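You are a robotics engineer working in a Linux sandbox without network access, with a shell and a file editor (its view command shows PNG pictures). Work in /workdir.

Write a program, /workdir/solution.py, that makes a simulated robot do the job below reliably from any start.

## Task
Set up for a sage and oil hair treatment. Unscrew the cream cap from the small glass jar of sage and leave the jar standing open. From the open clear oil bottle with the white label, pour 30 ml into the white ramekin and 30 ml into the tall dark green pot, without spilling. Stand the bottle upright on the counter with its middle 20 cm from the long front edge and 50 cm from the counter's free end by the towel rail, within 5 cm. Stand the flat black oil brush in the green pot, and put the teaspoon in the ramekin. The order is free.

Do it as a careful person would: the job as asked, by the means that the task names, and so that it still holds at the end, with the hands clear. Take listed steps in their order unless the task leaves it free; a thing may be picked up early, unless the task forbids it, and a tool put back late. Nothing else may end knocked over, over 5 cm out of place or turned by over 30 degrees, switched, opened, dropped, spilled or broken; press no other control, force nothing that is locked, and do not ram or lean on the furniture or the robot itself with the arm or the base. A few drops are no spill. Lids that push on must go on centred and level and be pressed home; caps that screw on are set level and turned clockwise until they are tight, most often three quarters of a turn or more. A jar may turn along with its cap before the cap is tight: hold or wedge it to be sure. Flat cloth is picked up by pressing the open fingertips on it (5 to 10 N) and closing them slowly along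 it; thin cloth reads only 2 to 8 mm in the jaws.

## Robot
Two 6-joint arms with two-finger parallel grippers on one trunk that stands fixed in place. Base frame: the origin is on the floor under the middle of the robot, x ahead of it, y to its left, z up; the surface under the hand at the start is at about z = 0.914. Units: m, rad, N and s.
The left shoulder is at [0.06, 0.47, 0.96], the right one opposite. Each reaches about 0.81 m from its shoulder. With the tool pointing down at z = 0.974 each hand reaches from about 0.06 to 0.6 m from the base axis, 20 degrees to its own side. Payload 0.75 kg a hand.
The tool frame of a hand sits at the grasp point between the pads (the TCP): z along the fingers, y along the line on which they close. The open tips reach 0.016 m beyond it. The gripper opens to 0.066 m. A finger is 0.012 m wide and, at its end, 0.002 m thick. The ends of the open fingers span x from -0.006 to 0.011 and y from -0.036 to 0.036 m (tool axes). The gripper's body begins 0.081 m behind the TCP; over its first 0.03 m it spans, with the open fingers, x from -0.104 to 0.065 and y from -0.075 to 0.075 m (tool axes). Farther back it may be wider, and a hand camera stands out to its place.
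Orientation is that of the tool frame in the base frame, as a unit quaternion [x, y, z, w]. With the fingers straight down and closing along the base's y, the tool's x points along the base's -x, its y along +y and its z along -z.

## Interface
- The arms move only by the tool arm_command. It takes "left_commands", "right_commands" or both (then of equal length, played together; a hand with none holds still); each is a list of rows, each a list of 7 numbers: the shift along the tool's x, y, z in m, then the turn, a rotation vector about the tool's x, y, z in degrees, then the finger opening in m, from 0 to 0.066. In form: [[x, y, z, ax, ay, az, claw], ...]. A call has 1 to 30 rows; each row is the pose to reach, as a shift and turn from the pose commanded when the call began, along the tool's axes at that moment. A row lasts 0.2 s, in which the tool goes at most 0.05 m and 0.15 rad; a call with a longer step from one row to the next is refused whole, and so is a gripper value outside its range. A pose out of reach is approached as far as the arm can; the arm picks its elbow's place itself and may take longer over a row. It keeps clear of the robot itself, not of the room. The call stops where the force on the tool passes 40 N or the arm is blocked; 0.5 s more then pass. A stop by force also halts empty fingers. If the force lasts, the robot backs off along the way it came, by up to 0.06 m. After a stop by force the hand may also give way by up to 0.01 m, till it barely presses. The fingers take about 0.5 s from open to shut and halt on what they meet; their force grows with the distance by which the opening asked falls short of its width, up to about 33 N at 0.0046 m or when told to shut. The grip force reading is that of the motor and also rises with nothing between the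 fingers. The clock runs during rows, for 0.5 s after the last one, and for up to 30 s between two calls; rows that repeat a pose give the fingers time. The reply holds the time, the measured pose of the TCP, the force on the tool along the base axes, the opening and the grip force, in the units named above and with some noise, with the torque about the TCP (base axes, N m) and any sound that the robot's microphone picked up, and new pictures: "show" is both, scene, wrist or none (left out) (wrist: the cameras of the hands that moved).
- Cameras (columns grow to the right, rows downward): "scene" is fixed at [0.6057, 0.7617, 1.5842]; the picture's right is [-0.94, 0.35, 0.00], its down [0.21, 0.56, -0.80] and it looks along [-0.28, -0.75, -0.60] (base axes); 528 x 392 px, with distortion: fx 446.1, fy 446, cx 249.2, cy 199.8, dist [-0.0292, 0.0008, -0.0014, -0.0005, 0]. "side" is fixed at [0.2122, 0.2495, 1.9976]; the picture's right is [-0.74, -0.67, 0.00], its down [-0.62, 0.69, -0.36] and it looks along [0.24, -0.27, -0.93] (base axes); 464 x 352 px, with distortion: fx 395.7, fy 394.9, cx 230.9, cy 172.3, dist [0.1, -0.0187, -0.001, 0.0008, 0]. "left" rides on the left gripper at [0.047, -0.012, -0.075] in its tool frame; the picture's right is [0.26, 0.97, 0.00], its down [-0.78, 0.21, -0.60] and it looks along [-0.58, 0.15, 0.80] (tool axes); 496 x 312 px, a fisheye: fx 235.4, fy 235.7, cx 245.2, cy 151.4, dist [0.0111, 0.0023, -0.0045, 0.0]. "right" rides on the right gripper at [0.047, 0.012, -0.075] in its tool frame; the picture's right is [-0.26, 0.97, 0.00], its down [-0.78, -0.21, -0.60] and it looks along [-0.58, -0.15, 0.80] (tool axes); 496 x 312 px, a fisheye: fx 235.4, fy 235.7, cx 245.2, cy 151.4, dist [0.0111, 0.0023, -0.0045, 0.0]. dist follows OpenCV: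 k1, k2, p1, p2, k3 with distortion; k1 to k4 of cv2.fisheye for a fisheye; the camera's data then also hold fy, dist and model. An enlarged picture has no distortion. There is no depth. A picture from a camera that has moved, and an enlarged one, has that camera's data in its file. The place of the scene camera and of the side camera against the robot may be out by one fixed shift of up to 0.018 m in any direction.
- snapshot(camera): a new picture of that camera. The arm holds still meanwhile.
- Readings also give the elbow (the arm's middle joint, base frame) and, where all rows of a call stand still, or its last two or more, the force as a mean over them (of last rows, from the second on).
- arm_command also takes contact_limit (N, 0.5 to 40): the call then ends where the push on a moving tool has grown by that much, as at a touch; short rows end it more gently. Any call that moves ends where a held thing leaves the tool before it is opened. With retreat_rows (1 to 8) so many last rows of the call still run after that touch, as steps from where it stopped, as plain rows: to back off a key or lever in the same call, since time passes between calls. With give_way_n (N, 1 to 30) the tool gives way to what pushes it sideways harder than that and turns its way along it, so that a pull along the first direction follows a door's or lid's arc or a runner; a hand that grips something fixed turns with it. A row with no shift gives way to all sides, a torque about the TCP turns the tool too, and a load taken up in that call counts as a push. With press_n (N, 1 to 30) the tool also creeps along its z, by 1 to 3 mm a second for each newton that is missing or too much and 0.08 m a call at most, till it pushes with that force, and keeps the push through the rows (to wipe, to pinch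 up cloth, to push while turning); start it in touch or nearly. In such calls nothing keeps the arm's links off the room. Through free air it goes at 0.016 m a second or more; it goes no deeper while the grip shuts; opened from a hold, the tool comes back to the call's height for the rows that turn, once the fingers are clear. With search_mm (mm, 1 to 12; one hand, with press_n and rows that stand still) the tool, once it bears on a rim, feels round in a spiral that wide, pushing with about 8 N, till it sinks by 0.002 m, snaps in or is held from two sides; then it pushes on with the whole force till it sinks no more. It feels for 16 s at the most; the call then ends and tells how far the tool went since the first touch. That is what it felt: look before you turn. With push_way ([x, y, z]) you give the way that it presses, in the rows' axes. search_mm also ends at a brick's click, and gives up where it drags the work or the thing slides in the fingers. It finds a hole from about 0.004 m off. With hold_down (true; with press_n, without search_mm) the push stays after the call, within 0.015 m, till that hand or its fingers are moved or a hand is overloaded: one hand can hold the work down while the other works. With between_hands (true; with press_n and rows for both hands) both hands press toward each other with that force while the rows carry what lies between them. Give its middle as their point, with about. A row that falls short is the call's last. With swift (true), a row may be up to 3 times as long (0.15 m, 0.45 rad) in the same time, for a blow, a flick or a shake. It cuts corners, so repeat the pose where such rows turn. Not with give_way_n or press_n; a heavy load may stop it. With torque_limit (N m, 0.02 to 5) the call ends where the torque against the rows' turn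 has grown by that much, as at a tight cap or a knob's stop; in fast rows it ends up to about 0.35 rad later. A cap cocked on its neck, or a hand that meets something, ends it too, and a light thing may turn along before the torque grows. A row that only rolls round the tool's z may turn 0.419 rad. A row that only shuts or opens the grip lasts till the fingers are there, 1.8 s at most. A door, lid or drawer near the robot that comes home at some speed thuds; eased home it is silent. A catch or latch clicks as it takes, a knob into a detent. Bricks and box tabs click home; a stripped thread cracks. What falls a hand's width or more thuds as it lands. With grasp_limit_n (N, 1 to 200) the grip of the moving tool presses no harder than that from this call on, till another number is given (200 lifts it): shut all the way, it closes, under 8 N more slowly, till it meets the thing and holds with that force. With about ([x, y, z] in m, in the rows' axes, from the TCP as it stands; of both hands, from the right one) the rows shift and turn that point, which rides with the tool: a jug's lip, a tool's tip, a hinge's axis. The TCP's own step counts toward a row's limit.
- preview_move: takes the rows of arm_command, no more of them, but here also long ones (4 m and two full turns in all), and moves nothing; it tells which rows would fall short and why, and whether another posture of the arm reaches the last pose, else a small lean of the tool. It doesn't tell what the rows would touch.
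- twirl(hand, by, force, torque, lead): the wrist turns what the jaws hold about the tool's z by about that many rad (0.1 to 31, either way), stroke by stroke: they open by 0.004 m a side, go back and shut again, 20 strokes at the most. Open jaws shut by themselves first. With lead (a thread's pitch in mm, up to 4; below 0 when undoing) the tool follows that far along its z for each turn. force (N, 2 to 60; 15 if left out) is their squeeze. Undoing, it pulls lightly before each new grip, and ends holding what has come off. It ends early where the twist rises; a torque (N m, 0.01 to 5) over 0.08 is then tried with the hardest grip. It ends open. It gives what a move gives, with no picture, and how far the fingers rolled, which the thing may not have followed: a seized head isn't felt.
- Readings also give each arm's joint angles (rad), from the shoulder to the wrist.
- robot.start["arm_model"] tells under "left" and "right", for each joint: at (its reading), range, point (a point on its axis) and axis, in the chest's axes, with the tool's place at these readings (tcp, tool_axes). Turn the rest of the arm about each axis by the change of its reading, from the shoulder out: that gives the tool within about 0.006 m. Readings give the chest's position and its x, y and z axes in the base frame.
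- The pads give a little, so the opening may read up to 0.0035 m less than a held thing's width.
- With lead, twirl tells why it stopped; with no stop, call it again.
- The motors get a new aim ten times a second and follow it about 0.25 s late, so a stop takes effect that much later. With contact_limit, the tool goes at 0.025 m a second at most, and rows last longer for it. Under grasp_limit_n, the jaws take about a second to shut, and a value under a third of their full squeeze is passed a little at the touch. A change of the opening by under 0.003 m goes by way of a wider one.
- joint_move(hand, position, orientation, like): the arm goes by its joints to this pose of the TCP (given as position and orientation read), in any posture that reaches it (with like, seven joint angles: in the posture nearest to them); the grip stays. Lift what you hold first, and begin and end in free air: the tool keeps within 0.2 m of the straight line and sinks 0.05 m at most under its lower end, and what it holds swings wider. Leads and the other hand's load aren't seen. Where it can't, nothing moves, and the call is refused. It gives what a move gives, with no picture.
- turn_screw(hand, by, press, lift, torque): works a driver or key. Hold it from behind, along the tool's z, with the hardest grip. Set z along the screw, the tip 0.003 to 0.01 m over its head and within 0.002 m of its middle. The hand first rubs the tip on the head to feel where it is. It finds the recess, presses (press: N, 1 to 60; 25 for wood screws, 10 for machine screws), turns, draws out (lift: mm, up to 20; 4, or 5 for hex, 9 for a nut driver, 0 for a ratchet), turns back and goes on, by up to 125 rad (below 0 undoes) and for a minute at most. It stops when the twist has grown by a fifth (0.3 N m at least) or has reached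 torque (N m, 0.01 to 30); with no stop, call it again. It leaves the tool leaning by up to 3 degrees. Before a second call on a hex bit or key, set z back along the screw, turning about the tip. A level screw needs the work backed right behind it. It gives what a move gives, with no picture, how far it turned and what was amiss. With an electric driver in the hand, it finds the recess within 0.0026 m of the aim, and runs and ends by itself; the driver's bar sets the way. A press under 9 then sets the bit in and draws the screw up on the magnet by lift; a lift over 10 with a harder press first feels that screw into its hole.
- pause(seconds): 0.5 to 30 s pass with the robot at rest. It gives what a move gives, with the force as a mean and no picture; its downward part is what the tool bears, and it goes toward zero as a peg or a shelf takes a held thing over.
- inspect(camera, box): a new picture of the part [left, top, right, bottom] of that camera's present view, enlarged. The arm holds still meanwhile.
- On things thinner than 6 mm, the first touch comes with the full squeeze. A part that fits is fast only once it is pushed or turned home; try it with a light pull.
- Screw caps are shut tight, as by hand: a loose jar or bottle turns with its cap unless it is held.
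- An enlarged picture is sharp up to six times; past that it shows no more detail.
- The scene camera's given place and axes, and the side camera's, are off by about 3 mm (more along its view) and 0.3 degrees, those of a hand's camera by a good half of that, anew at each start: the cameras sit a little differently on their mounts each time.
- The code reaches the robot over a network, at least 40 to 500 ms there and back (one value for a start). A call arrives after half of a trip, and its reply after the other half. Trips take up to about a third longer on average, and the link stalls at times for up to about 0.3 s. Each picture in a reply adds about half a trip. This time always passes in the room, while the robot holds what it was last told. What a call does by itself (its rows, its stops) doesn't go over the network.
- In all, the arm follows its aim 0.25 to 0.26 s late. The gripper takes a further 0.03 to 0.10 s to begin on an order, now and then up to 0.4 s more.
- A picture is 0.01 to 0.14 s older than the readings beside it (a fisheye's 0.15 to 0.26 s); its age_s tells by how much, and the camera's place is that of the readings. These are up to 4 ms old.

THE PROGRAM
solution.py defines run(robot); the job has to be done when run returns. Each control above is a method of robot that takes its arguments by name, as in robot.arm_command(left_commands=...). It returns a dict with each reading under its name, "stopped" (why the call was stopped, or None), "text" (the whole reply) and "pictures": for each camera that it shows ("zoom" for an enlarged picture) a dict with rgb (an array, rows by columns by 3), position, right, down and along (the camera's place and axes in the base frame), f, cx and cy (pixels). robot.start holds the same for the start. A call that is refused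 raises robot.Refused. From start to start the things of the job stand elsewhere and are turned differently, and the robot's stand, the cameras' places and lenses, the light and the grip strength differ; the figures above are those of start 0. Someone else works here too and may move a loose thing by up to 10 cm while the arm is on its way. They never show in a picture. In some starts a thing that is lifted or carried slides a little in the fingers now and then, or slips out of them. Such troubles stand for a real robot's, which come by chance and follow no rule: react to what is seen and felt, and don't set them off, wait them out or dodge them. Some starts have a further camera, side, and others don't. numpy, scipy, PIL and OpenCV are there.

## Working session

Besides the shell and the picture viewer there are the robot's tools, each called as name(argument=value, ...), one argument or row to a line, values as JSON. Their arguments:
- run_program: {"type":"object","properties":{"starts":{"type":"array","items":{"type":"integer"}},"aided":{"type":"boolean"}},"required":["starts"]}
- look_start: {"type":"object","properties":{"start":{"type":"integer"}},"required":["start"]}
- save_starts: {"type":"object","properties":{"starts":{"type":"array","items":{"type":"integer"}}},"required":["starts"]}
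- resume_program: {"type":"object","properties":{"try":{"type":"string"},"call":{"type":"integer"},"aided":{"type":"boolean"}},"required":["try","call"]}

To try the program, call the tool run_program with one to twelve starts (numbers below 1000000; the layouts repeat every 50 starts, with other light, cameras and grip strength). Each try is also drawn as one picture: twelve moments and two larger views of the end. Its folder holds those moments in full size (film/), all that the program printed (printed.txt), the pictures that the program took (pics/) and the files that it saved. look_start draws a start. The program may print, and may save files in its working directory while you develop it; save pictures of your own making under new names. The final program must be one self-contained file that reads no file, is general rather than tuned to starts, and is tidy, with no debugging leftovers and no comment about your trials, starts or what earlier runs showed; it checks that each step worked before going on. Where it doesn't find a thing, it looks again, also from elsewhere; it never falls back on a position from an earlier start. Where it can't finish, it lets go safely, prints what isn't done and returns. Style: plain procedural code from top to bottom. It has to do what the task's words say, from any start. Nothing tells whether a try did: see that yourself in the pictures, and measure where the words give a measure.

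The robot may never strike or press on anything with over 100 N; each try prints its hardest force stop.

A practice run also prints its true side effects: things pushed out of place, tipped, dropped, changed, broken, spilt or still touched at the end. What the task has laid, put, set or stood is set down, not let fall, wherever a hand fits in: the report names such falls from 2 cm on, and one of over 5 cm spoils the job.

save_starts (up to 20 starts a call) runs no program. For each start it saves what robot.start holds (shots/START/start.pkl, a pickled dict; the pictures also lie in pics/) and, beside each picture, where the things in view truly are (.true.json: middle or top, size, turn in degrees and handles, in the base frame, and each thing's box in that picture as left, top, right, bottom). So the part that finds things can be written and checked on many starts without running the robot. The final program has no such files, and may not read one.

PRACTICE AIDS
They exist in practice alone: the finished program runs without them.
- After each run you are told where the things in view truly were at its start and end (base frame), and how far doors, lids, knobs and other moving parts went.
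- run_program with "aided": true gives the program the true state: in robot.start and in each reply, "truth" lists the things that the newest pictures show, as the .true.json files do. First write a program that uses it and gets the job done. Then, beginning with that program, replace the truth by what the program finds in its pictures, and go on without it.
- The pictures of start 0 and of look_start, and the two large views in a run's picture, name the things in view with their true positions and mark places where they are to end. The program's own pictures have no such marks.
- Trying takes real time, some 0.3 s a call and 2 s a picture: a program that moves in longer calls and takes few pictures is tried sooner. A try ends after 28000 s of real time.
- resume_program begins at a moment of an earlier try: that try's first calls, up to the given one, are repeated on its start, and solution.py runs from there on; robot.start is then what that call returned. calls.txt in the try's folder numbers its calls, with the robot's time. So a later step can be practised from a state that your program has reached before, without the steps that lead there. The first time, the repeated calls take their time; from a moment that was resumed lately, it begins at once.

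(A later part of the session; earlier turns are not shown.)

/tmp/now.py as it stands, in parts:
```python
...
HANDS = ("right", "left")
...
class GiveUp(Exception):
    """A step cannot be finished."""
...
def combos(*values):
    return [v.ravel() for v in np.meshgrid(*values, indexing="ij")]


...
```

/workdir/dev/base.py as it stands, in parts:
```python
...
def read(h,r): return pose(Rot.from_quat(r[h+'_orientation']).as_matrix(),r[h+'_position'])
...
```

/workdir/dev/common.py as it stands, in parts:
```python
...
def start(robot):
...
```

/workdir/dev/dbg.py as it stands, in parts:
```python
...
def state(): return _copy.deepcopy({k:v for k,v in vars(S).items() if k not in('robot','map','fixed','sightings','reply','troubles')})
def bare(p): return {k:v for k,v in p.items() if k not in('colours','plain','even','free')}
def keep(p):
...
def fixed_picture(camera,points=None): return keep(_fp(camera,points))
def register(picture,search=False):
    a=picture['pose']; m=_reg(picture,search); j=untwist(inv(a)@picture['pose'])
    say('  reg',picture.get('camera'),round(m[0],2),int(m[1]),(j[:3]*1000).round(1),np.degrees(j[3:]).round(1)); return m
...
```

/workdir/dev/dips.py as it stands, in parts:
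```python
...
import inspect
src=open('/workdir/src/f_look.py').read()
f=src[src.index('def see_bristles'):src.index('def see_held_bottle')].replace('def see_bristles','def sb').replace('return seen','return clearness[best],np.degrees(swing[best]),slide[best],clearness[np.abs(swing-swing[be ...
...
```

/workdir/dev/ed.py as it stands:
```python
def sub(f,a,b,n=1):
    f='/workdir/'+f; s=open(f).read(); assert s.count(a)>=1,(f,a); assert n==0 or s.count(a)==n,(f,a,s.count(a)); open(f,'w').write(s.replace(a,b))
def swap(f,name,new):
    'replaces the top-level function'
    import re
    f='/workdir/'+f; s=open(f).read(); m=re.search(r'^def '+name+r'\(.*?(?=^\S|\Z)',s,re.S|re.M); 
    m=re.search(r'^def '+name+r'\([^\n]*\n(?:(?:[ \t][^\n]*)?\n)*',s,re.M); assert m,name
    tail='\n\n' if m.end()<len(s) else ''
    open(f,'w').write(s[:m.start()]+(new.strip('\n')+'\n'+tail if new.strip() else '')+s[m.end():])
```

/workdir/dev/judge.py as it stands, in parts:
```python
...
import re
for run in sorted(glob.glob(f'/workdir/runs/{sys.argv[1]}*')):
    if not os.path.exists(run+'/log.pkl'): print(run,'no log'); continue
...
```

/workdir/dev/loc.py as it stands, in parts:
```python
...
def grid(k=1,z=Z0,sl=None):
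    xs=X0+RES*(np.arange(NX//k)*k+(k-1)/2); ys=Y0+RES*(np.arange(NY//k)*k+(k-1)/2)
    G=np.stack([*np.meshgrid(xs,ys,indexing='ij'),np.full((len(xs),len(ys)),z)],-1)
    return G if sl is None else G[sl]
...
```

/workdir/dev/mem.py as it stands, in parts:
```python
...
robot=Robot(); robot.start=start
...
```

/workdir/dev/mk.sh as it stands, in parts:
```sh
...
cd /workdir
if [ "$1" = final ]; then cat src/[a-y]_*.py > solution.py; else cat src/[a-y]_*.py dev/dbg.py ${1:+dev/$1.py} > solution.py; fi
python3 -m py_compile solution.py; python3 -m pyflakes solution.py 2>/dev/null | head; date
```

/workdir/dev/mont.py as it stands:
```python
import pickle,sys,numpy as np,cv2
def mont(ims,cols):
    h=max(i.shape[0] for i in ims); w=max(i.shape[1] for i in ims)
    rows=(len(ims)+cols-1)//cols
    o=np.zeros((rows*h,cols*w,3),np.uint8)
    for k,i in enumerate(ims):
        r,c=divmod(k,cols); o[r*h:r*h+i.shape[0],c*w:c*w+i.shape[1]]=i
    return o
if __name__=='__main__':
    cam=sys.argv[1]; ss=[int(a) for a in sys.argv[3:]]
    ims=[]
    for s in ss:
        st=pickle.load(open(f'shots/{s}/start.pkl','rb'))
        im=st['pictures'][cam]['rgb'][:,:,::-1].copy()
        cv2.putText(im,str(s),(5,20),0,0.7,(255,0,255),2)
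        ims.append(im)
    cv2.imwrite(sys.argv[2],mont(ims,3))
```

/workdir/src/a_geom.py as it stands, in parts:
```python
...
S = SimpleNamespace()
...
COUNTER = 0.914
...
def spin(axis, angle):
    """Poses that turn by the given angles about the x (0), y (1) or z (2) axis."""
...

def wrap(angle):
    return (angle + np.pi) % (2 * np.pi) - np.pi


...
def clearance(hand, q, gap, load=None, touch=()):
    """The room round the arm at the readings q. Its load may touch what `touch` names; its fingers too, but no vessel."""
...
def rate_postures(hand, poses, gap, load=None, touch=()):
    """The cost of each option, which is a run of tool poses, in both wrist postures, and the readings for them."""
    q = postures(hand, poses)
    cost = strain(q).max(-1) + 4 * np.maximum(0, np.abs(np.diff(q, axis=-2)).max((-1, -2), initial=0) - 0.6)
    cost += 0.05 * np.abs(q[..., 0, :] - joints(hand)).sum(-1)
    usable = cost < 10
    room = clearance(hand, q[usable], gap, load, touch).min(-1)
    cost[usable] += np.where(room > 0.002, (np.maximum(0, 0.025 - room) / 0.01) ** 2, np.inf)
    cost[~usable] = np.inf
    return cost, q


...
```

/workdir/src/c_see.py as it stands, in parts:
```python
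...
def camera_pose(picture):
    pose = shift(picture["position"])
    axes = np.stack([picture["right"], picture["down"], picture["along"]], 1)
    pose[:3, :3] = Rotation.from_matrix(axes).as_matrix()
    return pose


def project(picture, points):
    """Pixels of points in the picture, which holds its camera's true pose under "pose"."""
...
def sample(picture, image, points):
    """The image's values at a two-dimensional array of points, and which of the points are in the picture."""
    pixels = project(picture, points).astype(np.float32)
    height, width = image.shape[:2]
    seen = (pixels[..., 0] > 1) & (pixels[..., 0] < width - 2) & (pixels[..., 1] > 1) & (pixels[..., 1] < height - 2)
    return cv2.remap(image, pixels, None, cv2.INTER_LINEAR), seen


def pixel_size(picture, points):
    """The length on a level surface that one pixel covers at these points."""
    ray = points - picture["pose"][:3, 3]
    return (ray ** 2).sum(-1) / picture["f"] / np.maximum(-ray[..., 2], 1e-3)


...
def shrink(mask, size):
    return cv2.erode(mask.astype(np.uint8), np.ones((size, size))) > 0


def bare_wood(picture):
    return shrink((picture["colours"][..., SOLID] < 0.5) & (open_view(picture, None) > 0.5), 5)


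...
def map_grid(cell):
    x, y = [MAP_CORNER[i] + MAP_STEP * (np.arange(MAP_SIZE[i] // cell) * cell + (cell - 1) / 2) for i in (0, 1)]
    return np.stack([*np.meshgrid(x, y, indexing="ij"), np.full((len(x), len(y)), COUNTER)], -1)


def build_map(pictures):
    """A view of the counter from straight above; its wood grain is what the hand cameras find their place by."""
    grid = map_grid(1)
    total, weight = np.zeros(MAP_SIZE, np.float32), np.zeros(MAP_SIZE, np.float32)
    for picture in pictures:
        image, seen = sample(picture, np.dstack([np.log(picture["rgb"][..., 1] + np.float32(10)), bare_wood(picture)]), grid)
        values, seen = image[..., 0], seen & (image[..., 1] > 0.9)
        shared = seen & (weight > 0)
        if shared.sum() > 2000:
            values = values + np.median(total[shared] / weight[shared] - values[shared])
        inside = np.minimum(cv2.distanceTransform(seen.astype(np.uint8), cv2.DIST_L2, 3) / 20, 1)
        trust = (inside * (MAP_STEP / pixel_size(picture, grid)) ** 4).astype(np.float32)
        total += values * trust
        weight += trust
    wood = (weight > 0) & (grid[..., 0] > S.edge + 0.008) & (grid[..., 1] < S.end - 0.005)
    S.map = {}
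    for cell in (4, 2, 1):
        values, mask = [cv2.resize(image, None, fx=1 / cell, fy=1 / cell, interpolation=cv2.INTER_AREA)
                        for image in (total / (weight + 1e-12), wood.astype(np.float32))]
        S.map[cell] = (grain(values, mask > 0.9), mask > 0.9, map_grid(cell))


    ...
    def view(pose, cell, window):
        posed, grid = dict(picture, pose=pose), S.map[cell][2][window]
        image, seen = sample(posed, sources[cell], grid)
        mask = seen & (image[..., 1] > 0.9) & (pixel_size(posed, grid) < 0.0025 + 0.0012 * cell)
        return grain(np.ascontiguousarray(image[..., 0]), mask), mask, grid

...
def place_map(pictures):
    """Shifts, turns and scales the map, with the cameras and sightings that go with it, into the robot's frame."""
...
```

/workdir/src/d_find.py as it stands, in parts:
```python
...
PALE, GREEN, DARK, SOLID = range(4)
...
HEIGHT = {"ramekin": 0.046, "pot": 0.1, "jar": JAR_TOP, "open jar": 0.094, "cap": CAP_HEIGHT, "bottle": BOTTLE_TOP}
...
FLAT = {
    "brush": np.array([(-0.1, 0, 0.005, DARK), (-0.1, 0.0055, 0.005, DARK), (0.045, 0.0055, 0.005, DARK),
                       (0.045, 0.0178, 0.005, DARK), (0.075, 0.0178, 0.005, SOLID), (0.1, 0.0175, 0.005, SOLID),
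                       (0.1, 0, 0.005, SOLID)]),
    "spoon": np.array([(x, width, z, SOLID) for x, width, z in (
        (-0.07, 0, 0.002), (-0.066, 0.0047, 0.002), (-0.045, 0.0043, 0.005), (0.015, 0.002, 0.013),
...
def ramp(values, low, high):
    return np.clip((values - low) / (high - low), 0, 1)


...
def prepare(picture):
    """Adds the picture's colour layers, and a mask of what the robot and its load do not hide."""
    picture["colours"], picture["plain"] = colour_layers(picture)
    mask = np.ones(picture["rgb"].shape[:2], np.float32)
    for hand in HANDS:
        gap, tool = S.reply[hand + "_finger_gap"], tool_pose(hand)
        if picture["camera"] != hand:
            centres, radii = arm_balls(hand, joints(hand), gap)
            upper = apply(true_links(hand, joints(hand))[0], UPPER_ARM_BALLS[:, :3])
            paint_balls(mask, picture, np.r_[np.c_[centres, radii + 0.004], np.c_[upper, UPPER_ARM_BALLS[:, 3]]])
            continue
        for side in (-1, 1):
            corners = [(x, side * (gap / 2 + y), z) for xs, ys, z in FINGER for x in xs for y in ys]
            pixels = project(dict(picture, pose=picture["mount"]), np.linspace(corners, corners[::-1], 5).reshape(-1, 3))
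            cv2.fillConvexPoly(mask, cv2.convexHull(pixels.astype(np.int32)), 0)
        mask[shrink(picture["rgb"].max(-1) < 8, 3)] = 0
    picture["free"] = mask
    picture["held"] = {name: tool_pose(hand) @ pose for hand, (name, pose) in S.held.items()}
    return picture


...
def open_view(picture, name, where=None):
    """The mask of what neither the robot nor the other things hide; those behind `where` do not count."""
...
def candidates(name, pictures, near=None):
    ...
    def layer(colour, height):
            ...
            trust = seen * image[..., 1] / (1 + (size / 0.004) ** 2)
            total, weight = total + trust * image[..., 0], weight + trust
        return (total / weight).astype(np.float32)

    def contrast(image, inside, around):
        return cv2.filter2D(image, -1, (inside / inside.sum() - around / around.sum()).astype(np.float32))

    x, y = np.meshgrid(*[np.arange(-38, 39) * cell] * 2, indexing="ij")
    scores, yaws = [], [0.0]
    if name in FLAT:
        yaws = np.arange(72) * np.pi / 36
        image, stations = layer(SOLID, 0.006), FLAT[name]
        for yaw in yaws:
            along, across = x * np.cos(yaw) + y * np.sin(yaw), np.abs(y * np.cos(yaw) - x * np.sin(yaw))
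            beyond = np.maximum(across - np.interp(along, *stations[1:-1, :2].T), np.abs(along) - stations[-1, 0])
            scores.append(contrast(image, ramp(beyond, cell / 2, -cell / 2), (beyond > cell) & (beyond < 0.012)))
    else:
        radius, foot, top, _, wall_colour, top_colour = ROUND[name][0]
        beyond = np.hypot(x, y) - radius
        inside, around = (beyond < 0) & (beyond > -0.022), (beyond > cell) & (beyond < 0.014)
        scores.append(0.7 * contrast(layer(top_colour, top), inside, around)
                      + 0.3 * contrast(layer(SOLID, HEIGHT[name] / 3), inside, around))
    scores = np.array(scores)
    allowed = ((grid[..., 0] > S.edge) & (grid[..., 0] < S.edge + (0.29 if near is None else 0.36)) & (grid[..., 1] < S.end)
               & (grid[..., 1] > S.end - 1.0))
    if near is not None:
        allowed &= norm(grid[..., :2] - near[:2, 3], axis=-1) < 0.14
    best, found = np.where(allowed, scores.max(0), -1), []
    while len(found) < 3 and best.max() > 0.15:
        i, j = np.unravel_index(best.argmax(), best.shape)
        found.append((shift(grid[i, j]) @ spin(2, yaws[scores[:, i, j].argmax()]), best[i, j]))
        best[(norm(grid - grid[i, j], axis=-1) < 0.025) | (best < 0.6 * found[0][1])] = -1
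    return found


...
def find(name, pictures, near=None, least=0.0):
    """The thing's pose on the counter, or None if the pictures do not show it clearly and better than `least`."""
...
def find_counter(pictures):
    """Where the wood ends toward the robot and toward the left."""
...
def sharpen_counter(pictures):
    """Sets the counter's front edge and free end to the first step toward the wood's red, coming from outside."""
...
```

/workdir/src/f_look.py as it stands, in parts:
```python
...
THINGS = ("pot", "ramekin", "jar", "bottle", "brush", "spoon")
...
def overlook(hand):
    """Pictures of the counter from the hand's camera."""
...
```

```bash
cd /workdir; cat > /tmp/e.py <<'E'
exec(open('/workdir/dev/ed.py').read())
sub('src/a_geom.py','''def wrap(angle):''','''def in_parts(function, array, size=100000):
    """The function's values for a large array, worked out part by part to spare memory."""
    return np.concatenate([function(part) for part in np.array_split(array, 1 + array.size // size)])


def wrap(angle):''')
sub('src/a_geom.py','''    room = clearance(hand, q[usable], gap, load, touch).min(-1)
''','''    room = in_parts(lambda runs: clearance(hand, runs, gap, load, touch).min(-1), q[usable], 6000)
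''')
sub('src/c_see.py','''    pixels = project(picture, points).astype(np.float32)
    height''','''    pixels = in_parts(lambda part: project(picture, part).astype(np.float32), points)
    height''')
sub('src/c_see.py','''    ray = points - picture["pose"][:3, 3]
    return (ray ** 2).sum(-1) / picture["f"] / np.maximum(-ray[..., 2], 1e-3)
''','''    def size(part):
        ray = part - picture["pose"][:3, 3]
        return (ray ** 2).sum(-1) / picture["f"] / np.maximum(-ray[..., 2], 1e-3)

    return in_parts(size, points)
''')
sub('src/c_see.py','''    return np.stack([*np.meshgrid(x, y, indexing="ij"), np.full((len(x), len(y)), COUNTER)], -1)''',
'''    return np.stack(np.broadcast_arrays(x[:, None], y, COUNTER), -1)''')
sub('src/c_see.py','''    grid = map_grid(1)
    total, weight''','''    S.map, grid = {}, map_grid(1)
    total, weight''')
sub('src/c_see.py','''    S.map = {}
    for cell in (4, 2, 1):''','''    for cell in (4, 2, 1):''')
sub('src/c_see.py','''mask > 0.9, map_grid(cell))''','''mask > 0.9, map_grid(cell) if cell > 1 else grid)''')
sub('src/d_find.py','''    scores, yaws = [], [0.0]
    if name in FLAT:
        yaws = np.arange(72) * np.pi / 36
        image, stations = layer(SOLID, 0.006), FLAT[name]
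        for yaw in yaws:
''','''    scores, yaws = np.full(grid.shape[:2], -np.inf), np.zeros(grid.shape[:2])
    if name in FLAT:
        image, stations = layer(SOLID, 0.006), FLAT[name]
        for yaw in np.arange(72) * np.pi / 36:
''')
sub('src/d_find.py','''            scores.append(contrast(image, ramp(beyond, cell / 2, -cell / 2), (beyond > cell) & (beyond < 0.012)))
''','''            score = contrast(image, ramp(beyond, cell / 2, -cell / 2), (beyond > cell) & (beyond < 0.012))
            scores, yaws = np.maximum(scores, score), np.where(score > scores, yaw, yaws)
''')
sub('src/d_find.py','''        scores.append(0.7 * contrast(layer(top_colour, top), inside, around)
                      + 0.3 * contrast(layer(SOLID, HEIGHT[name] / 3), inside, around))
    scores = np.array(scores)
''','''        scores = (0.7 * contrast(layer(top_colour, top), inside, around)
                  + 0.3 * contrast(layer(SOLID, HEIGHT[name] / 3), inside, around))
''')
sub('src/d_find.py','np.where(allowed, scores.max(0), -1)','np.where(allowed, scores, -1)')
sub('src/d_find.py','spin(2, yaws[scores[:, i, j].argmax()])','spin(2, yaws[i, j])')
E
python3 /tmp/e.py; python3 dev/mem.py 025_start405; TRACE=1 python3 dev/mem.py 025_start405 | head -24
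```

```text
after imports 101 MB
Poured, by the level in the bottle: 29.8 ml into the ramekin, 29.9 ml into the pot.
All done.
calls 532 largest row difference 0 rss 388 peak 379 MB, cpu 54 s
after imports 101 MB
Poured, by the level in the bottle: 29.8 ml into the ramekin, 29.9 ml into the pot.
All done.
calls 532 largest row difference 0 rss 387 peak 377 MB, cpu 87 s
  run                +259 MB on 0
  attempt            +259 MB on 0
  survey             +259 MB on 0
  build_map          +91 MB on 63
  overlook           +88 MB on 100
  register           +54 MB on 100
  pour               +53 MB on 54
  fetch              +53 MB on 54
  pick               +53 MB on 54
  grasp              +53 MB on 54
  reach              +53 MB on 54
  look_at            +53 MB on 54
  hand_picture       +51 MB on 136
  open_jar           +50 MB on 54
  take_cap_off       +50 MB on 54
  put_down           +50 MB on 54
  hover              +50 MB on 54
  stand_bottle       +50 MB on 54
  set_aside          +50 MB on 54
  return_jar         +49 MB on 54
```

```bash
cd /workdir; cat > /tmp/e.py <<'E'
exec(open('/workdir/dev/ed.py').read())
sub('src/c_see.py','''    return shrink((picture["colours"][..., SOLID] < 0.5) & (open_view(picture, None) > 0.5), 5)''',
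'''    return shrink(picture["wood"] & (open_view(picture, None) > 0.5), 5)''')
sub('src/d_find.py','''    picture["free"] = mask
''','''    picture["free"], picture["wood"] = mask, picture["colours"][..., SOLID] < 0.5
''')
swap('src/f_look.py','survey','''def map_tiles(camera):
    """Enlarged pictures that cover the counter, with no more layers than the map needs."""
    tiles = []
    for x, y in zip(*combos((0.37, 0.62), (-0.42, -0.1, 0.22))):
        tile = fixed_picture(camera, [(x + dx, y + dy, COUNTER) for dx in (-0.13, 0.13) for dy in (-0.17, 0.17)])
        if tile:
            tiles.append(dict(tile, colours=None, plain=None, even=None))
    return tiles


def overlook_with_both(tiles):
    """Calibrates both arms on the map and finds the counter's edges. Gives the hands' pictures from above."""
    views = [picture for hand in HANDS for picture in overlook(hand)]
    if min(len(S.sightings[hand]) for hand in HANDS) < 3:
        raise GiveUp("the hand cameras cannot find their place on the counter")
    place_map(tiles + list(S.fixed.values()) + views)
    find_counter(list(S.fixed.values()) + views)
    sharpen_counter(list(S.fixed.values()) + views)
    return [view for view in views if view["pose"][2, 2] < -0.6]


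def survey():
    """Maps the counter, calibrates both arms on the map and finds the things."""
    S.fixed = {camera: prepare(dict(picture, camera=camera, pose=camera_pose(picture)))
               for camera, picture in S.robot.start["pictures"].items() if camera not in HANDS}
    main = "side" if "side" in S.fixed else "scene"
    find_counter(list(S.fixed.values()))
    tiles = map_tiles(main)
    build_map(tiles + [S.fixed[main]])
    for camera, picture in S.fixed.items():
        pose = picture["pose"]
        if camera != main and register(picture)[0] < 0.6:
            picture["pose"] = pose
    pictures = overlook_with_both(tiles)
    pictures = [fixed_picture(camera) for camera in S.fixed] + pictures
    for name in THINGS:
        pose = find(name, pictures)
        if pose is not None:
            S.place[name] = pose
    pictures.clear()
    build_map(tiles + [S.fixed[main]])
''')
sub('dev/dbg.py',"not in('colours','plain','even','free')","not in('colours','plain','even','free','wood')")
E
python3 /tmp/e.py; python3 dev/mem.py 025_start405; TRACE=1 python3 dev/mem.py 025_start405 | head -14; python3 dev/mem.py 025_start449; python3 dev/mem.py 025_start449
```

```text
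after imports 101 MB
Poured, by the level in the bottle: 29.8 ml into the ramekin, 29.9 ml into the pot.
All done.
calls 532 largest row difference 0 rss 245 peak 290 MB, cpu 55 s
after imports 101 MB
Poured, by the level in the bottle: 29.8 ml into the ramekin, 29.9 ml into the pot.
All done.
calls 532 largest row difference 0 rss 262 peak 292 MB, cpu 87 s
  run                +183 MB on 0
  attempt            +183 MB on 0
  survey             +183 MB on 0
  overlook_with_both +121 MB on 62
  build_map          +91 MB on 25
  overlook           +88 MB on 62
  register           +54 MB on 62
  pour               +53 MB on 54
  fetch              +53 MB on 54
  pick               +53 MB on 54
cached; run againTraceback (most recent call last):
  File "/workdir/dev/mem.py", line 13, in <module>
    if not pickle.load(F): start['pictures'].pop('side')
                           ~~~~~~~~~~~~~~~~~~~~~^^^^^^^^
KeyError: 'side'
```

```bash
cd /workdir; sed -i "s/pop('side')/pop('side',None)/" dev/mem.py; python3 dev/mem.py 025_start449; ls runs/027_start500/film; cat > dev/ends.py <<'E'
# ends.py prefix : the last scene frame of each try, cropped to the work area
import sys,glob,cv2,numpy as np
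sys.path.insert(0,'/workdir/dev')
from mont import mont
ims=[]
for run in sorted(glob.glob(f'/workdir/runs/{sys.argv[1]}*')):
    f=sorted(glob.glob(run+'/film/*.png'))
    if len(f)<12: continue
    im=cv2.imread(f[11]); h,w=im.shape[:2]
    im=cv2.resize(im[int(.17*h):int(.87*h),int(.17*w):int(.72*w)],(480,456),interpolation=cv2.INTER_CUBIC)
    cv2.putText(im,run.split('start')[-1],(4,20),0,.7,(255,255,255),2); ims.append(im)
cv2.imwrite('/workdir/v/a.png',mont(ims,4))
E
python3 dev/ends.py 027
```

```text
after imports 101 MB
Poured, by the level in the bottle: 29.2 ml into the ramekin, 30.5 ml into the pot.
All done.
calls 407 largest row difference 0 rss 234 peak 292 MB, cpu 42 s
00_0s.png
01_50s.png
02_87s.png
03_214s.png
04_328s.png
05_463s.png
06_554s.png
07_636s.png
08_726s.png
09_888s.png
10_971s.png
11_1084s.png
```

View /workdir/v/a.png

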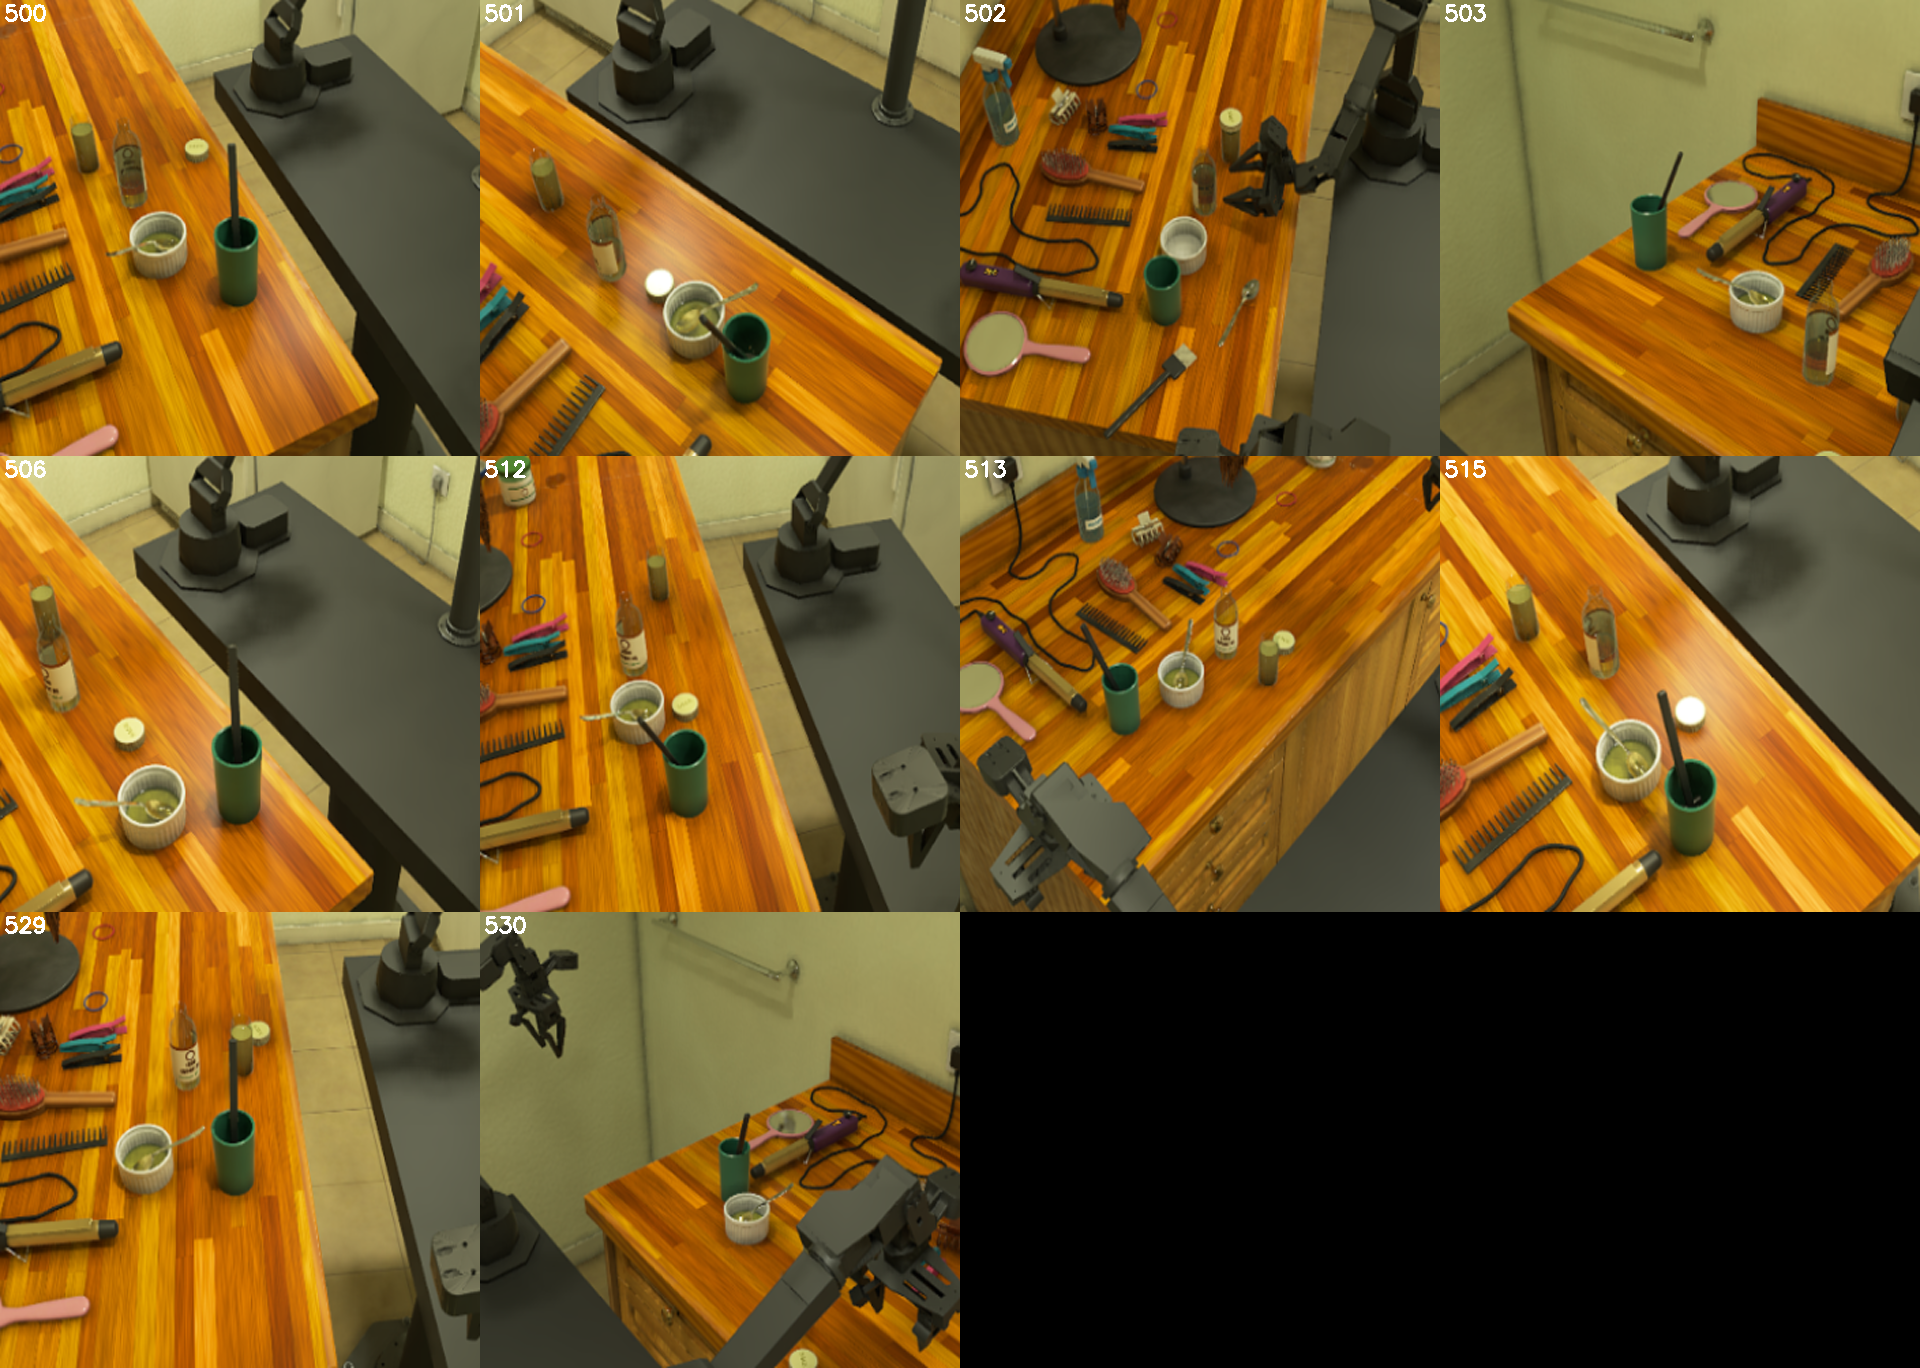

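run_program(
  starts=[500,502,510,514,531,534,535,536],
  aided=true,
)

```text
start 500: the program ran to its end; ended at 859 s after 536 calls; force stops 1, the hardest at 40 N; side effects: none; picture: runs/028_start500/film.png
truly, at the start (base frame, m): sage jar middle [0.553, -0.291, 0.961], turned 159.0 degrees; coconut oil bottle middle [0.503, -0.215, 0.984], turned 53.0 degrees; oil dish middle [0.494, -0.027, 0.937], turned -139.0 degrees; brush pot middle [0.404, 0.085, 0.964], turned -174.0 degrees; counter front top [0.435, -0.45, 0.914], turned -180.0 degrees; oil brush middle [0.515, 0.261, 0.918], turned -8.0 degrees; teaspoon middle [0.348, -0.034, 0.921], turned -179.0 degrees; spice jar lid middle [0.553, -0.291, 1.005], turned 159.0 degrees
truly, at the end (base frame, m): sage jar middle [0.551, -0.294, 0.961], turned 152.0 degrees; coconut oil bottle middle [0.496, -0.169, 0.984], turned 33.0 degrees; oil dish middle [0.494, -0.027, 0.937], turned -139.0 degrees; brush pot middle [0.404, 0.085, 0.964], turned -174.0 degrees; counter front top [0.435, -0.45, 0.914], turned -180.0 degrees; oil brush middle [0.397, 0.063, 1.013], turned 71.0 degrees; teaspoon middle [0.524, -0.012, 0.956], turned -162.0 degrees; spice jar lid middle [0.358, -0.231, 0.922], turned 121.0 degrees
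truly, parts that move: black clip lever turns from 0 (shut) to 34 (open) degrees: -0 at the start, -0 to -0 on the way, -0 at the end; pink clip lever turns from 0 (shut) to 34 (open) degrees: -0 at the start, -0 to -0 on the way, -0 at the end; teal clip lever turns from 0 (shut) to 34 (open) degrees: -0 at the start, -0 to -0 on the way, -0 at the end; brown claw clip wing turns from 0 (shut) to 58 (open) degrees: -0 at the start, -0 to -0 on the way, -0 at the end; curling iron clamp turns from 0 (shut) to 24 (open) degrees: -0 at the start, -0 to -0 on the way, -0 at the end; top end chest drawer slides from 0 (shut) to 455 (open) mm: 0 at the start, 0 to 0 on the way, 0 at the end; curling iron dial turns from 0 (shut) to 240 (open) degrees: 0 at the start, 0 to 0 on the way, 0 at the end
While trying to put the teaspoon in the ramekin: the spoon slipped out of the fingers.
While trying to put the teaspoon in the ramekin: the right hand has no room or reach.
Poured, by the level in the bottle: 30.0 ml into the ramekin, 28.6 ml into the pot.
All done.

start 502: the program ran to its end; ended at 547 s after 406 calls; force stops 0; side effects: none; picture: runs/028_start502/film.png
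truly, at the start (base frame, m): sage jar middle [0.409, -0.297, 0.961], turned 73.0 degrees; coconut oil bottle middle [0.44, -0.168, 0.984], turned 41.0 degrees; oil dish middle [0.459, -0.057, 0.937], turned 68.0 degrees; brush pot middle [0.47, 0.058, 0.964], turned -164.0 degrees; counter front top [0.385, -0.5, 0.914], turned -180.0 degrees; oil brush middle [0.464, 0.208, 0.918], turned -124.0 degrees; teaspoon middle [0.334, 0.041, 0.921], turned -111.0 degrees; spice jar lid middle [0.409, -0.297, 1.005], turned 73.0 degrees; pink clip lever middle [0.62, -0.35, 0.929], turned to -0.0 degrees (shut 0.0, open 34.0); elastic hair tie middle [0.634, -0.441, 0.916]; hair lock middle [0.71, -0.507, 1.224]; hair lock middle [0.71, -0.517, 1.217]; hair lock middle [0.71, -0.528, 1.212]; sectioning clip middle [0.62, -0.35, 0.922], turned -172.0 degrees; hair lock middle [0.71, -0.539, 1.208]; hair lock middle [0.71, -0.55, 1.213]
truly, at the end (base frame, m): sage jar middle [0.406, -0.297, 0.961], turned 83.0 degrees; coconut oil bottle middle [0.444, -0.227, 0.984], turned -11.0 degrees; oil dish middle [0.454, -0.06, 0.937], turned 69.0 degrees; brush pot middle [0.47, 0.058, 0.964], turned -164.0 degrees; counter front top [0.385, -0.5, 0.914], turned -180.0 degrees; oil brush middle [0.492, 0.062, 1.013], turned -168.0 degrees; teaspoon middle [0.477, -0.041, 0.955], turned -139.0 degrees
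truly, parts that move: pink clip lever turns from 0 (shut) to 34 (open) degrees: -0 at the start, -0 to -0 on the way, -0 at the end; black clip lever turns from 0 (shut) to 34 (open) degrees: -0 at the start, -0 to -0 on the way, -0 at the end; teal clip lever turns from 0 (shut) to 34 (open) degrees: -0 at the start, -0 to -0 on the way, -0 at the end; curling iron clamp turns from 0 (shut) to 24 (open) degrees: -0 at the start, -0 to -0 on the way, -0 at the end; curling iron dial turns from 0 (shut) to 240 (open) degrees: 0 at the start, 0 to 0 on the way, 0 at the end; brown claw clip wing turns from 0 (shut) to 58 (open) degrees: -0 at the start, -0 to -0 on the way, -0 at the end; top end chest drawer slides from 0 (shut) to 455 (open) mm: 0 at the start, 0 to 0 on the way, 0 at the end
Poured, by the level in the bottle: 31.1 ml into the ramekin, 29.0 ml into the pot.
All done.

start 510: the program ran to its end; ended at 775 s after 476 calls; force stops 1, the hardest at 40 N; side effects: none; picture: runs/028_start510/film.png
truly, at the start (base frame, m): sage jar middle [0.569, -0.24, 0.961], turned -40.0 degrees; coconut oil bottle middle [0.483, -0.086, 0.984], turned 170.0 degrees; oil dish middle [0.52, 0.0, 0.937], turned 180.0 degrees; brush pot middle [0.54, 0.108, 0.964], turned -12.0 degrees; counter front top [0.435, -0.45, 0.914], turned -180.0 degrees; oil brush middle [0.46, 0.224, 0.918], turned 1.0 degrees; teaspoon middle [0.402, 0.038, 0.921], turned 58.0 degrees; spice jar lid middle [0.569, -0.24, 1.005], turned -40.0 degrees
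truly, at the end (base frame, m): sage jar middle [0.569, -0.241, 0.961], turned -41.0 degrees; coconut oil bottle middle [0.497, -0.164, 0.984], turned 117.0 degrees; oil dish middle [0.52, 0.0, 0.937], turned 180.0 degrees; brush pot middle [0.54, 0.108, 0.964], turned -12.0 degrees; counter front top [0.435, -0.45, 0.914], turned -180.0 degrees; oil brush middle [0.546, 0.086, 1.013], turned 106.0 degrees; teaspoon middle [0.491, 0.016, 0.956], turned -17.0 degrees; spice jar lid middle [0.388, -0.204, 0.922], turned -78.0 degrees
truly, parts that move: black clip lever turns from 0 (shut) to 34 (open) degrees: -0 at the start, -0 to -0 on the way, -0 at the end; pink clip lever turns from 0 (shut) to 34 (open) degrees: -0 at the start, -0 to -0 on the way, -0 at the end; teal clip lever turns from 0 (shut) to 34 (open) degrees: -0 at the start, -0 to -0 on the way, -0 at the end; brown claw clip wing turns from 0 (shut) to 58 (open) degrees: -0 at the start, -0 to -0 on the way, -0 at the end; curling iron clamp turns from 0 (shut) to 24 (open) degrees: -0 at the start, -0 to -0 on the way, -0 at the end; top end chest drawer slides from 0 (shut) to 455 (open) mm: 0 at the start, 0 to 0 on the way, 0 at the end; curling iron dial turns from 0 (shut) to 240 (open) degrees: 0 at the start, 0 to 0 on the way, 0 at the end
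While trying to put the teaspoon in the ramekin: the spoon slipped out of the fingers.
Poured, by the level in the bottle: 30.4 ml into the ramekin, 30.7 ml into the pot.
All done.

start 514: the program ran to its end; ended at 875 s after 553 calls; force stops 0; side effects: none; picture: runs/028_start514/film.png
truly, at the start (base frame, m): sage jar middle [0.594, -0.267, 0.961], turned 7.0 degrees; coconut oil bottle middle [0.544, -0.156, 0.984], turned 94.0 degrees; oil dish middle [0.609, 0.009, 0.937], turned 95.0 degrees; brush pot middle [0.514, 0.125, 0.964], turned -112.0 degrees; counter front top [0.485, -0.45, 0.914], turned -180.0 degrees; oil brush middle [0.495, 0.231, 0.918], turned -165.0 degrees; teaspoon middle [0.475, -0.058, 0.921], turned 92.0 degrees; spice jar lid middle [0.594, -0.267, 1.005], turned 7.0 degrees
truly, at the end (base frame, m): sage jar middle [0.597, -0.269, 0.961], turned 16.0 degrees; coconut oil bottle middle [0.551, -0.17, 0.984], turned 77.0 degrees; oil dish middle [0.609, 0.009, 0.937], turned 95.0 degrees; brush pot middle [0.514, 0.125, 0.964], turned -112.0 degrees; counter front top [0.485, -0.45, 0.914], turned -180.0 degrees; oil brush middle [0.537, 0.126, 1.013], turned -177.0 degrees; teaspoon middle [0.593, 0.04, 0.957], turned -57.0 degrees; spice jar lid middle [0.411, -0.233, 0.922], turned -22.0 degrees
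truly, parts that move: black clip lever turns from 0 (shut) to 34 (open) degrees: -0 at the start, -0 to -0 on the way, -0 at the end; pink clip lever turns from 0 (shut) to 34 (open) degrees: -0 at the start, -0 to -0 on the way, -0 at the end; teal clip lever turns from 0 (shut) to 34 (open) degrees: -0 at the start, -0 to -0 on the way, -0 at the end; brown claw clip wing turns from 0 (shut) to 58 (open) degrees: -0 at the start, -0 to -0 on the way, -0 at the end; top end chest drawer slides from 0 (shut) to 455 (open) mm: 0 at the start, 0 to 0 on the way, 0 at the end; curling iron clamp turns from 0 (shut) to 24 (open) degrees: -0 at the start, -0 to -0 on the way, -0 at the end; second end chest drawer slides from 0 (shut) to 455 (open) mm: 0 at the start, 0 to 0 on the way, 0 at the end; curling iron dial turns from 0 (shut) to 240 (open) degrees: 0 at the start, 0 to 0 on the way, 0 at the end
Poured, by the level in the bottle: 29.4 ml into the ramekin, 29.9 ml into the pot.
All done.

start 531: the program ran to its end; ended at 777 s after 529 calls; force stops 1, the hardest at 40 N; side effects: none; picture: runs/028_start531/film.png
truly, at the start (base frame, m): sage jar middle [0.576, -0.236, 0.961], turned 119.0 degrees; coconut oil bottle middle [0.599, -0.022, 0.984], turned -151.0 degrees; oil dish middle [0.64, 0.104, 0.937], turned 21.0 degrees; brush pot middle [0.644, 0.22, 0.964], turned 175.0 degrees; counter front top [0.535, -0.35, 0.914], turned -180.0 degrees; oil brush middle [0.597, 0.311, 0.918], turned -13.0 degrees; teaspoon middle [0.53, 0.166, 0.921], turned -96.0 degrees; spice jar lid middle [0.576, -0.236, 1.005], turned 119.0 degrees
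truly, at the end (base frame, m): sage jar middle [0.577, -0.236, 0.961], turned 118.0 degrees; coconut oil bottle middle [0.584, -0.079, 0.984], turned 114.0 degrees; oil dish middle [0.64, 0.104, 0.937], turned 22.0 degrees; brush pot middle [0.644, 0.22, 0.964], turned 175.0 degrees; counter front top [0.535, -0.35, 0.914], turned -180.0 degrees; oil brush middle [0.656, 0.201, 1.013], turned 123.0 degrees; teaspoon middle [0.606, 0.101, 0.956], turned -2.0 degrees; spice jar lid middle [0.459, -0.251, 0.922], turned 77.0 degrees
truly, parts that move: pink clip lever turns from 0 (shut) to 34 (open) degrees: -0 at the start, -0 to -0 on the way, -0 at the end; black clip lever turns from 0 (shut) to 34 (open) degrees: -0 at the start, -0 to -0 on the way, -0 at the end; teal clip lever turns from 0 (shut) to 34 (open) degrees: -0 at the start, -0 to -0 on the way, -0 at the end; brown claw clip wing turns from 0 (shut) to 58 (open) degrees: -0 at the start, -0 to -0 on the way, -0 at the end; top end chest drawer slides from 0 (shut) to 455 (open) mm: 0 at the start, 0 to 0 on the way, 0 at the end; curling iron clamp turns from 0 (shut) to 24 (open) degrees: -0 at the start, -0 to -0 on the way, -0 at the end; curling iron dial turns from 0 (shut) to 240 (open) degrees: 0 at the start, 0 to 0 on the way, 0 at the end
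Poured, by the level in the bottle: 29.5 ml into the ramekin, 28.8 ml into the pot.
All done.

start 534: the program ran to its end; ended at 705 s after 497 calls; force stops 0; side effects: none; picture: runs/028_start534/film.png
truly, at the start (base frame, m): sage jar middle [0.527, -0.343, 0.961], turned -132.0 degrees; coconut oil bottle middle [0.549, -0.178, 0.984], turned 172.0 degrees; oil dish middle [0.549, 0.017, 0.937], turned -153.0 degrees; brush pot middle [0.55, 0.175, 0.964], turned -119.0 degrees; counter front top [0.485, -0.4, 0.914], turned -180.0 degrees; oil brush middle [0.454, 0.301, 0.918], turned -169.0 degrees; teaspoon middle [0.4, -0.06, 0.921], turned -97.0 degrees; spice jar lid middle [0.527, -0.343, 1.005], turned -132.0 degrees
truly, at the end (base frame, m): sage jar middle [0.527, -0.344, 0.961], turned -133.0 degrees; coconut oil bottle middle [0.552, -0.125, 0.984], turned 132.0 degrees; oil dish middle [0.549, 0.017, 0.937], turned -153.0 degrees; brush pot middle [0.55, 0.175, 0.964], turned -119.0 degrees; counter front top [0.485, -0.4, 0.914], turned -180.0 degrees; oil brush middle [0.571, 0.185, 1.013], turned -156.0 degrees; teaspoon middle [0.553, 0.046, 0.955], turned -101.0 degrees; spice jar lid middle [0.411, -0.303, 0.922], turned -179.0 degrees
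truly, parts that move: pink clip lever turns from 0 (shut) to 34 (open) degrees: -0 at the start, -0 to -0 on the way, -0 at the end; black clip lever turns from 0 (shut) to 34 (open) degrees: -0 at the start, -0 to -0 on the way, -0 at the end; teal clip lever turns from 0 (shut) to 34 (open) degrees: -0 at the start, -0 to -0 on the way, -0 at the end; brown claw clip wing turns from 0 (shut) to 58 (open) degrees: -0 at the start, -0 to -0 on the way, -0 at the end; top end chest drawer slides from 0 (shut) to 455 (open) mm: 0 at the start, 0 to 0 on the way, 0 at the end; curling iron clamp turns from 0 (shut) to 24 (open) degrees: -0 at the start, -0 to -0 on the way, -0 at the end; second end chest drawer slides from 0 (shut) to 455 (open) mm: 0 at the start, 0 to 0 on the way, 0 at the end; curling iron dial turns from 0 (shut) to 240 (open) degrees: 0 at the start, 0 to 0 on the way, 0 at the end
While trying to put the teaspoon in the ramekin: the spoon has been moved.
Poured, by the level in the bottle: 29.4 ml into the ramekin, 32.1 ml into the pot.
All done.

start 535: the program ran to its end; ended at 881 s after 505 calls; force stops 0; side effects: none; picture: runs/028_start535/film.png
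truly, at the start (base frame, m): sage jar middle [0.452, -0.283, 0.961], turned -94.0 degrees; coconut oil bottle middle [0.559, -0.142, 0.984], turned -67.0 degrees; oil dish middle [0.532, -0.049, 0.937], turned 87.0 degrees; brush pot middle [0.524, 0.078, 0.964], turned -6.0 degrees; counter front top [0.485, -0.5, 0.914], turned 180.0 degrees; oil brush middle [0.55, 0.193, 0.918], turned -9.0 degrees; teaspoon middle [0.389, -0.096, 0.921], turned -114.0 degrees; spice jar lid middle [0.452, -0.283, 1.005], turned -94.0 degrees
truly, at the end (base frame, m): sage jar middle [0.451, -0.282, 0.961], turned -83.0 degrees; coconut oil bottle middle [0.546, -0.235, 0.984], turned 102.0 degrees; oil dish middle [0.532, -0.049, 0.937], turned 87.0 degrees; brush pot middle [0.524, 0.078, 0.964], turned -6.0 degrees; counter front top [0.485, -0.5, 0.914], turned 180.0 degrees; oil brush middle [0.522, 0.055, 1.013], turned 87.0 degrees; teaspoon middle [0.547, -0.022, 0.955], turned -120.0 degrees; spice jar lid middle [0.526, -0.323, 0.922], turned 175.0 degrees
truly, parts that move: black clip lever turns from 0 (shut) to 34 (open) degrees: -0 at the start, -0 to -0 on the way, -0 at the end; pink clip lever turns from 0 (shut) to 34 (open) degrees: -0 at the start, -0 to -0 on the way, -0 at the end; teal clip lever turns from 0 (shut) to 34 (open) degrees: -0 at the start, -0 to -0 on the way, -0 at the end; top end chest drawer slides from 0 (shut) to 455 (open) mm: 0 at the start, 0 to 0 on the way, 0 at the end; curling iron clamp turns from 0 (shut) to 24 (open) degrees: -0 at the start, -0 to -0 on the way, -0 at the end; brown claw clip wing turns from 0 (shut) to 58 (open) degrees: -0 at the start, -0 to -0 on the way, -0 at the end; curling iron dial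 turns from 0 (shut) to 240 (open) degrees: 0 at the start, 0 to 0 on the way, 0 at the end
Poured, by the level in the bottle: 29.1 ml into the ramekin, 28.8 ml into the pot.
All done.

start 536: the program ran to its end; ended at 606 s after 399 calls; force stops 0; side effects: none; picture: runs/028_start536/film.png
truly, at the start (base frame, m): sage jar middle [0.426, -0.216, 0.961], turned 32.0 degrees; coconut oil bottle middle [0.502, -0.201, 0.984], turned -73.0 degrees; oil dish middle [0.563, -0.018, 0.937], turned -29.0 degrees; brush pot middle [0.473, 0.126, 0.964], turned 158.0 degrees; counter front top [0.435, -0.45, 0.914], turned -180.0 degrees; oil brush middle [0.449, 0.245, 0.918], turned 15.0 degrees; teaspoon middle [0.356, -0.081, 0.921], turned -28.0 degrees; spice jar lid middle [0.426, -0.216, 1.005], turned 32.0 degrees
truly, at the end (base frame, m): sage jar middle [0.424, -0.218, 0.961], turned 18.0 degrees; coconut oil bottle middle [0.498, -0.171, 0.984], turned -79.0 degrees; oil dish middle [0.563, -0.018, 0.937], turned -29.0 degrees; brush pot middle [0.473, 0.126, 0.964], turned 158.0 degrees; counter front top [0.435, -0.45, 0.914], turned -180.0 degrees; oil brush middle [0.474, 0.103, 1.013], turned 93.0 degrees; teaspoon middle [0.558, -0.047, 0.955], turned 74.0 degrees
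truly, parts that move: black clip lever turns from 0 (shut) to 34 (open) degrees: -0 at the start, -0 to -0 on the way, -0 at the end; pink clip lever turns from 0 (shut) to 34 (open) degrees: -0 at the start, -0 to -0 on the way, -0 at the end; teal clip lever turns from 0 (shut) to 34 (open) degrees: -0 at the start, -0 to -0 on the way, -0 at the end; brown claw clip wing turns from 0 (shut) to 58 (open) degrees: -0 at the start, -0 to -0 on the way, -0 at the end; curling iron clamp turns from 0 (shut) to 24 (open) degrees: -0 at the start, -0 to -0 on the way, -0 at the end; second end chest drawer slides from 0 (shut) to 455 (open) mm: 0 at the start, 0 to 0 on the way, 0 at the end; top end chest drawer slides from 0 (shut) to 455 (open) mm: 0 at the start, 0 to 0 on the way, 0 at the end
While trying to put the teaspoon in the ramekin: the spoon has been moved.
Poured, by the level in the bottle: 30.1 ml into the ramekin, 29.8 ml into the pot.
All done.
```

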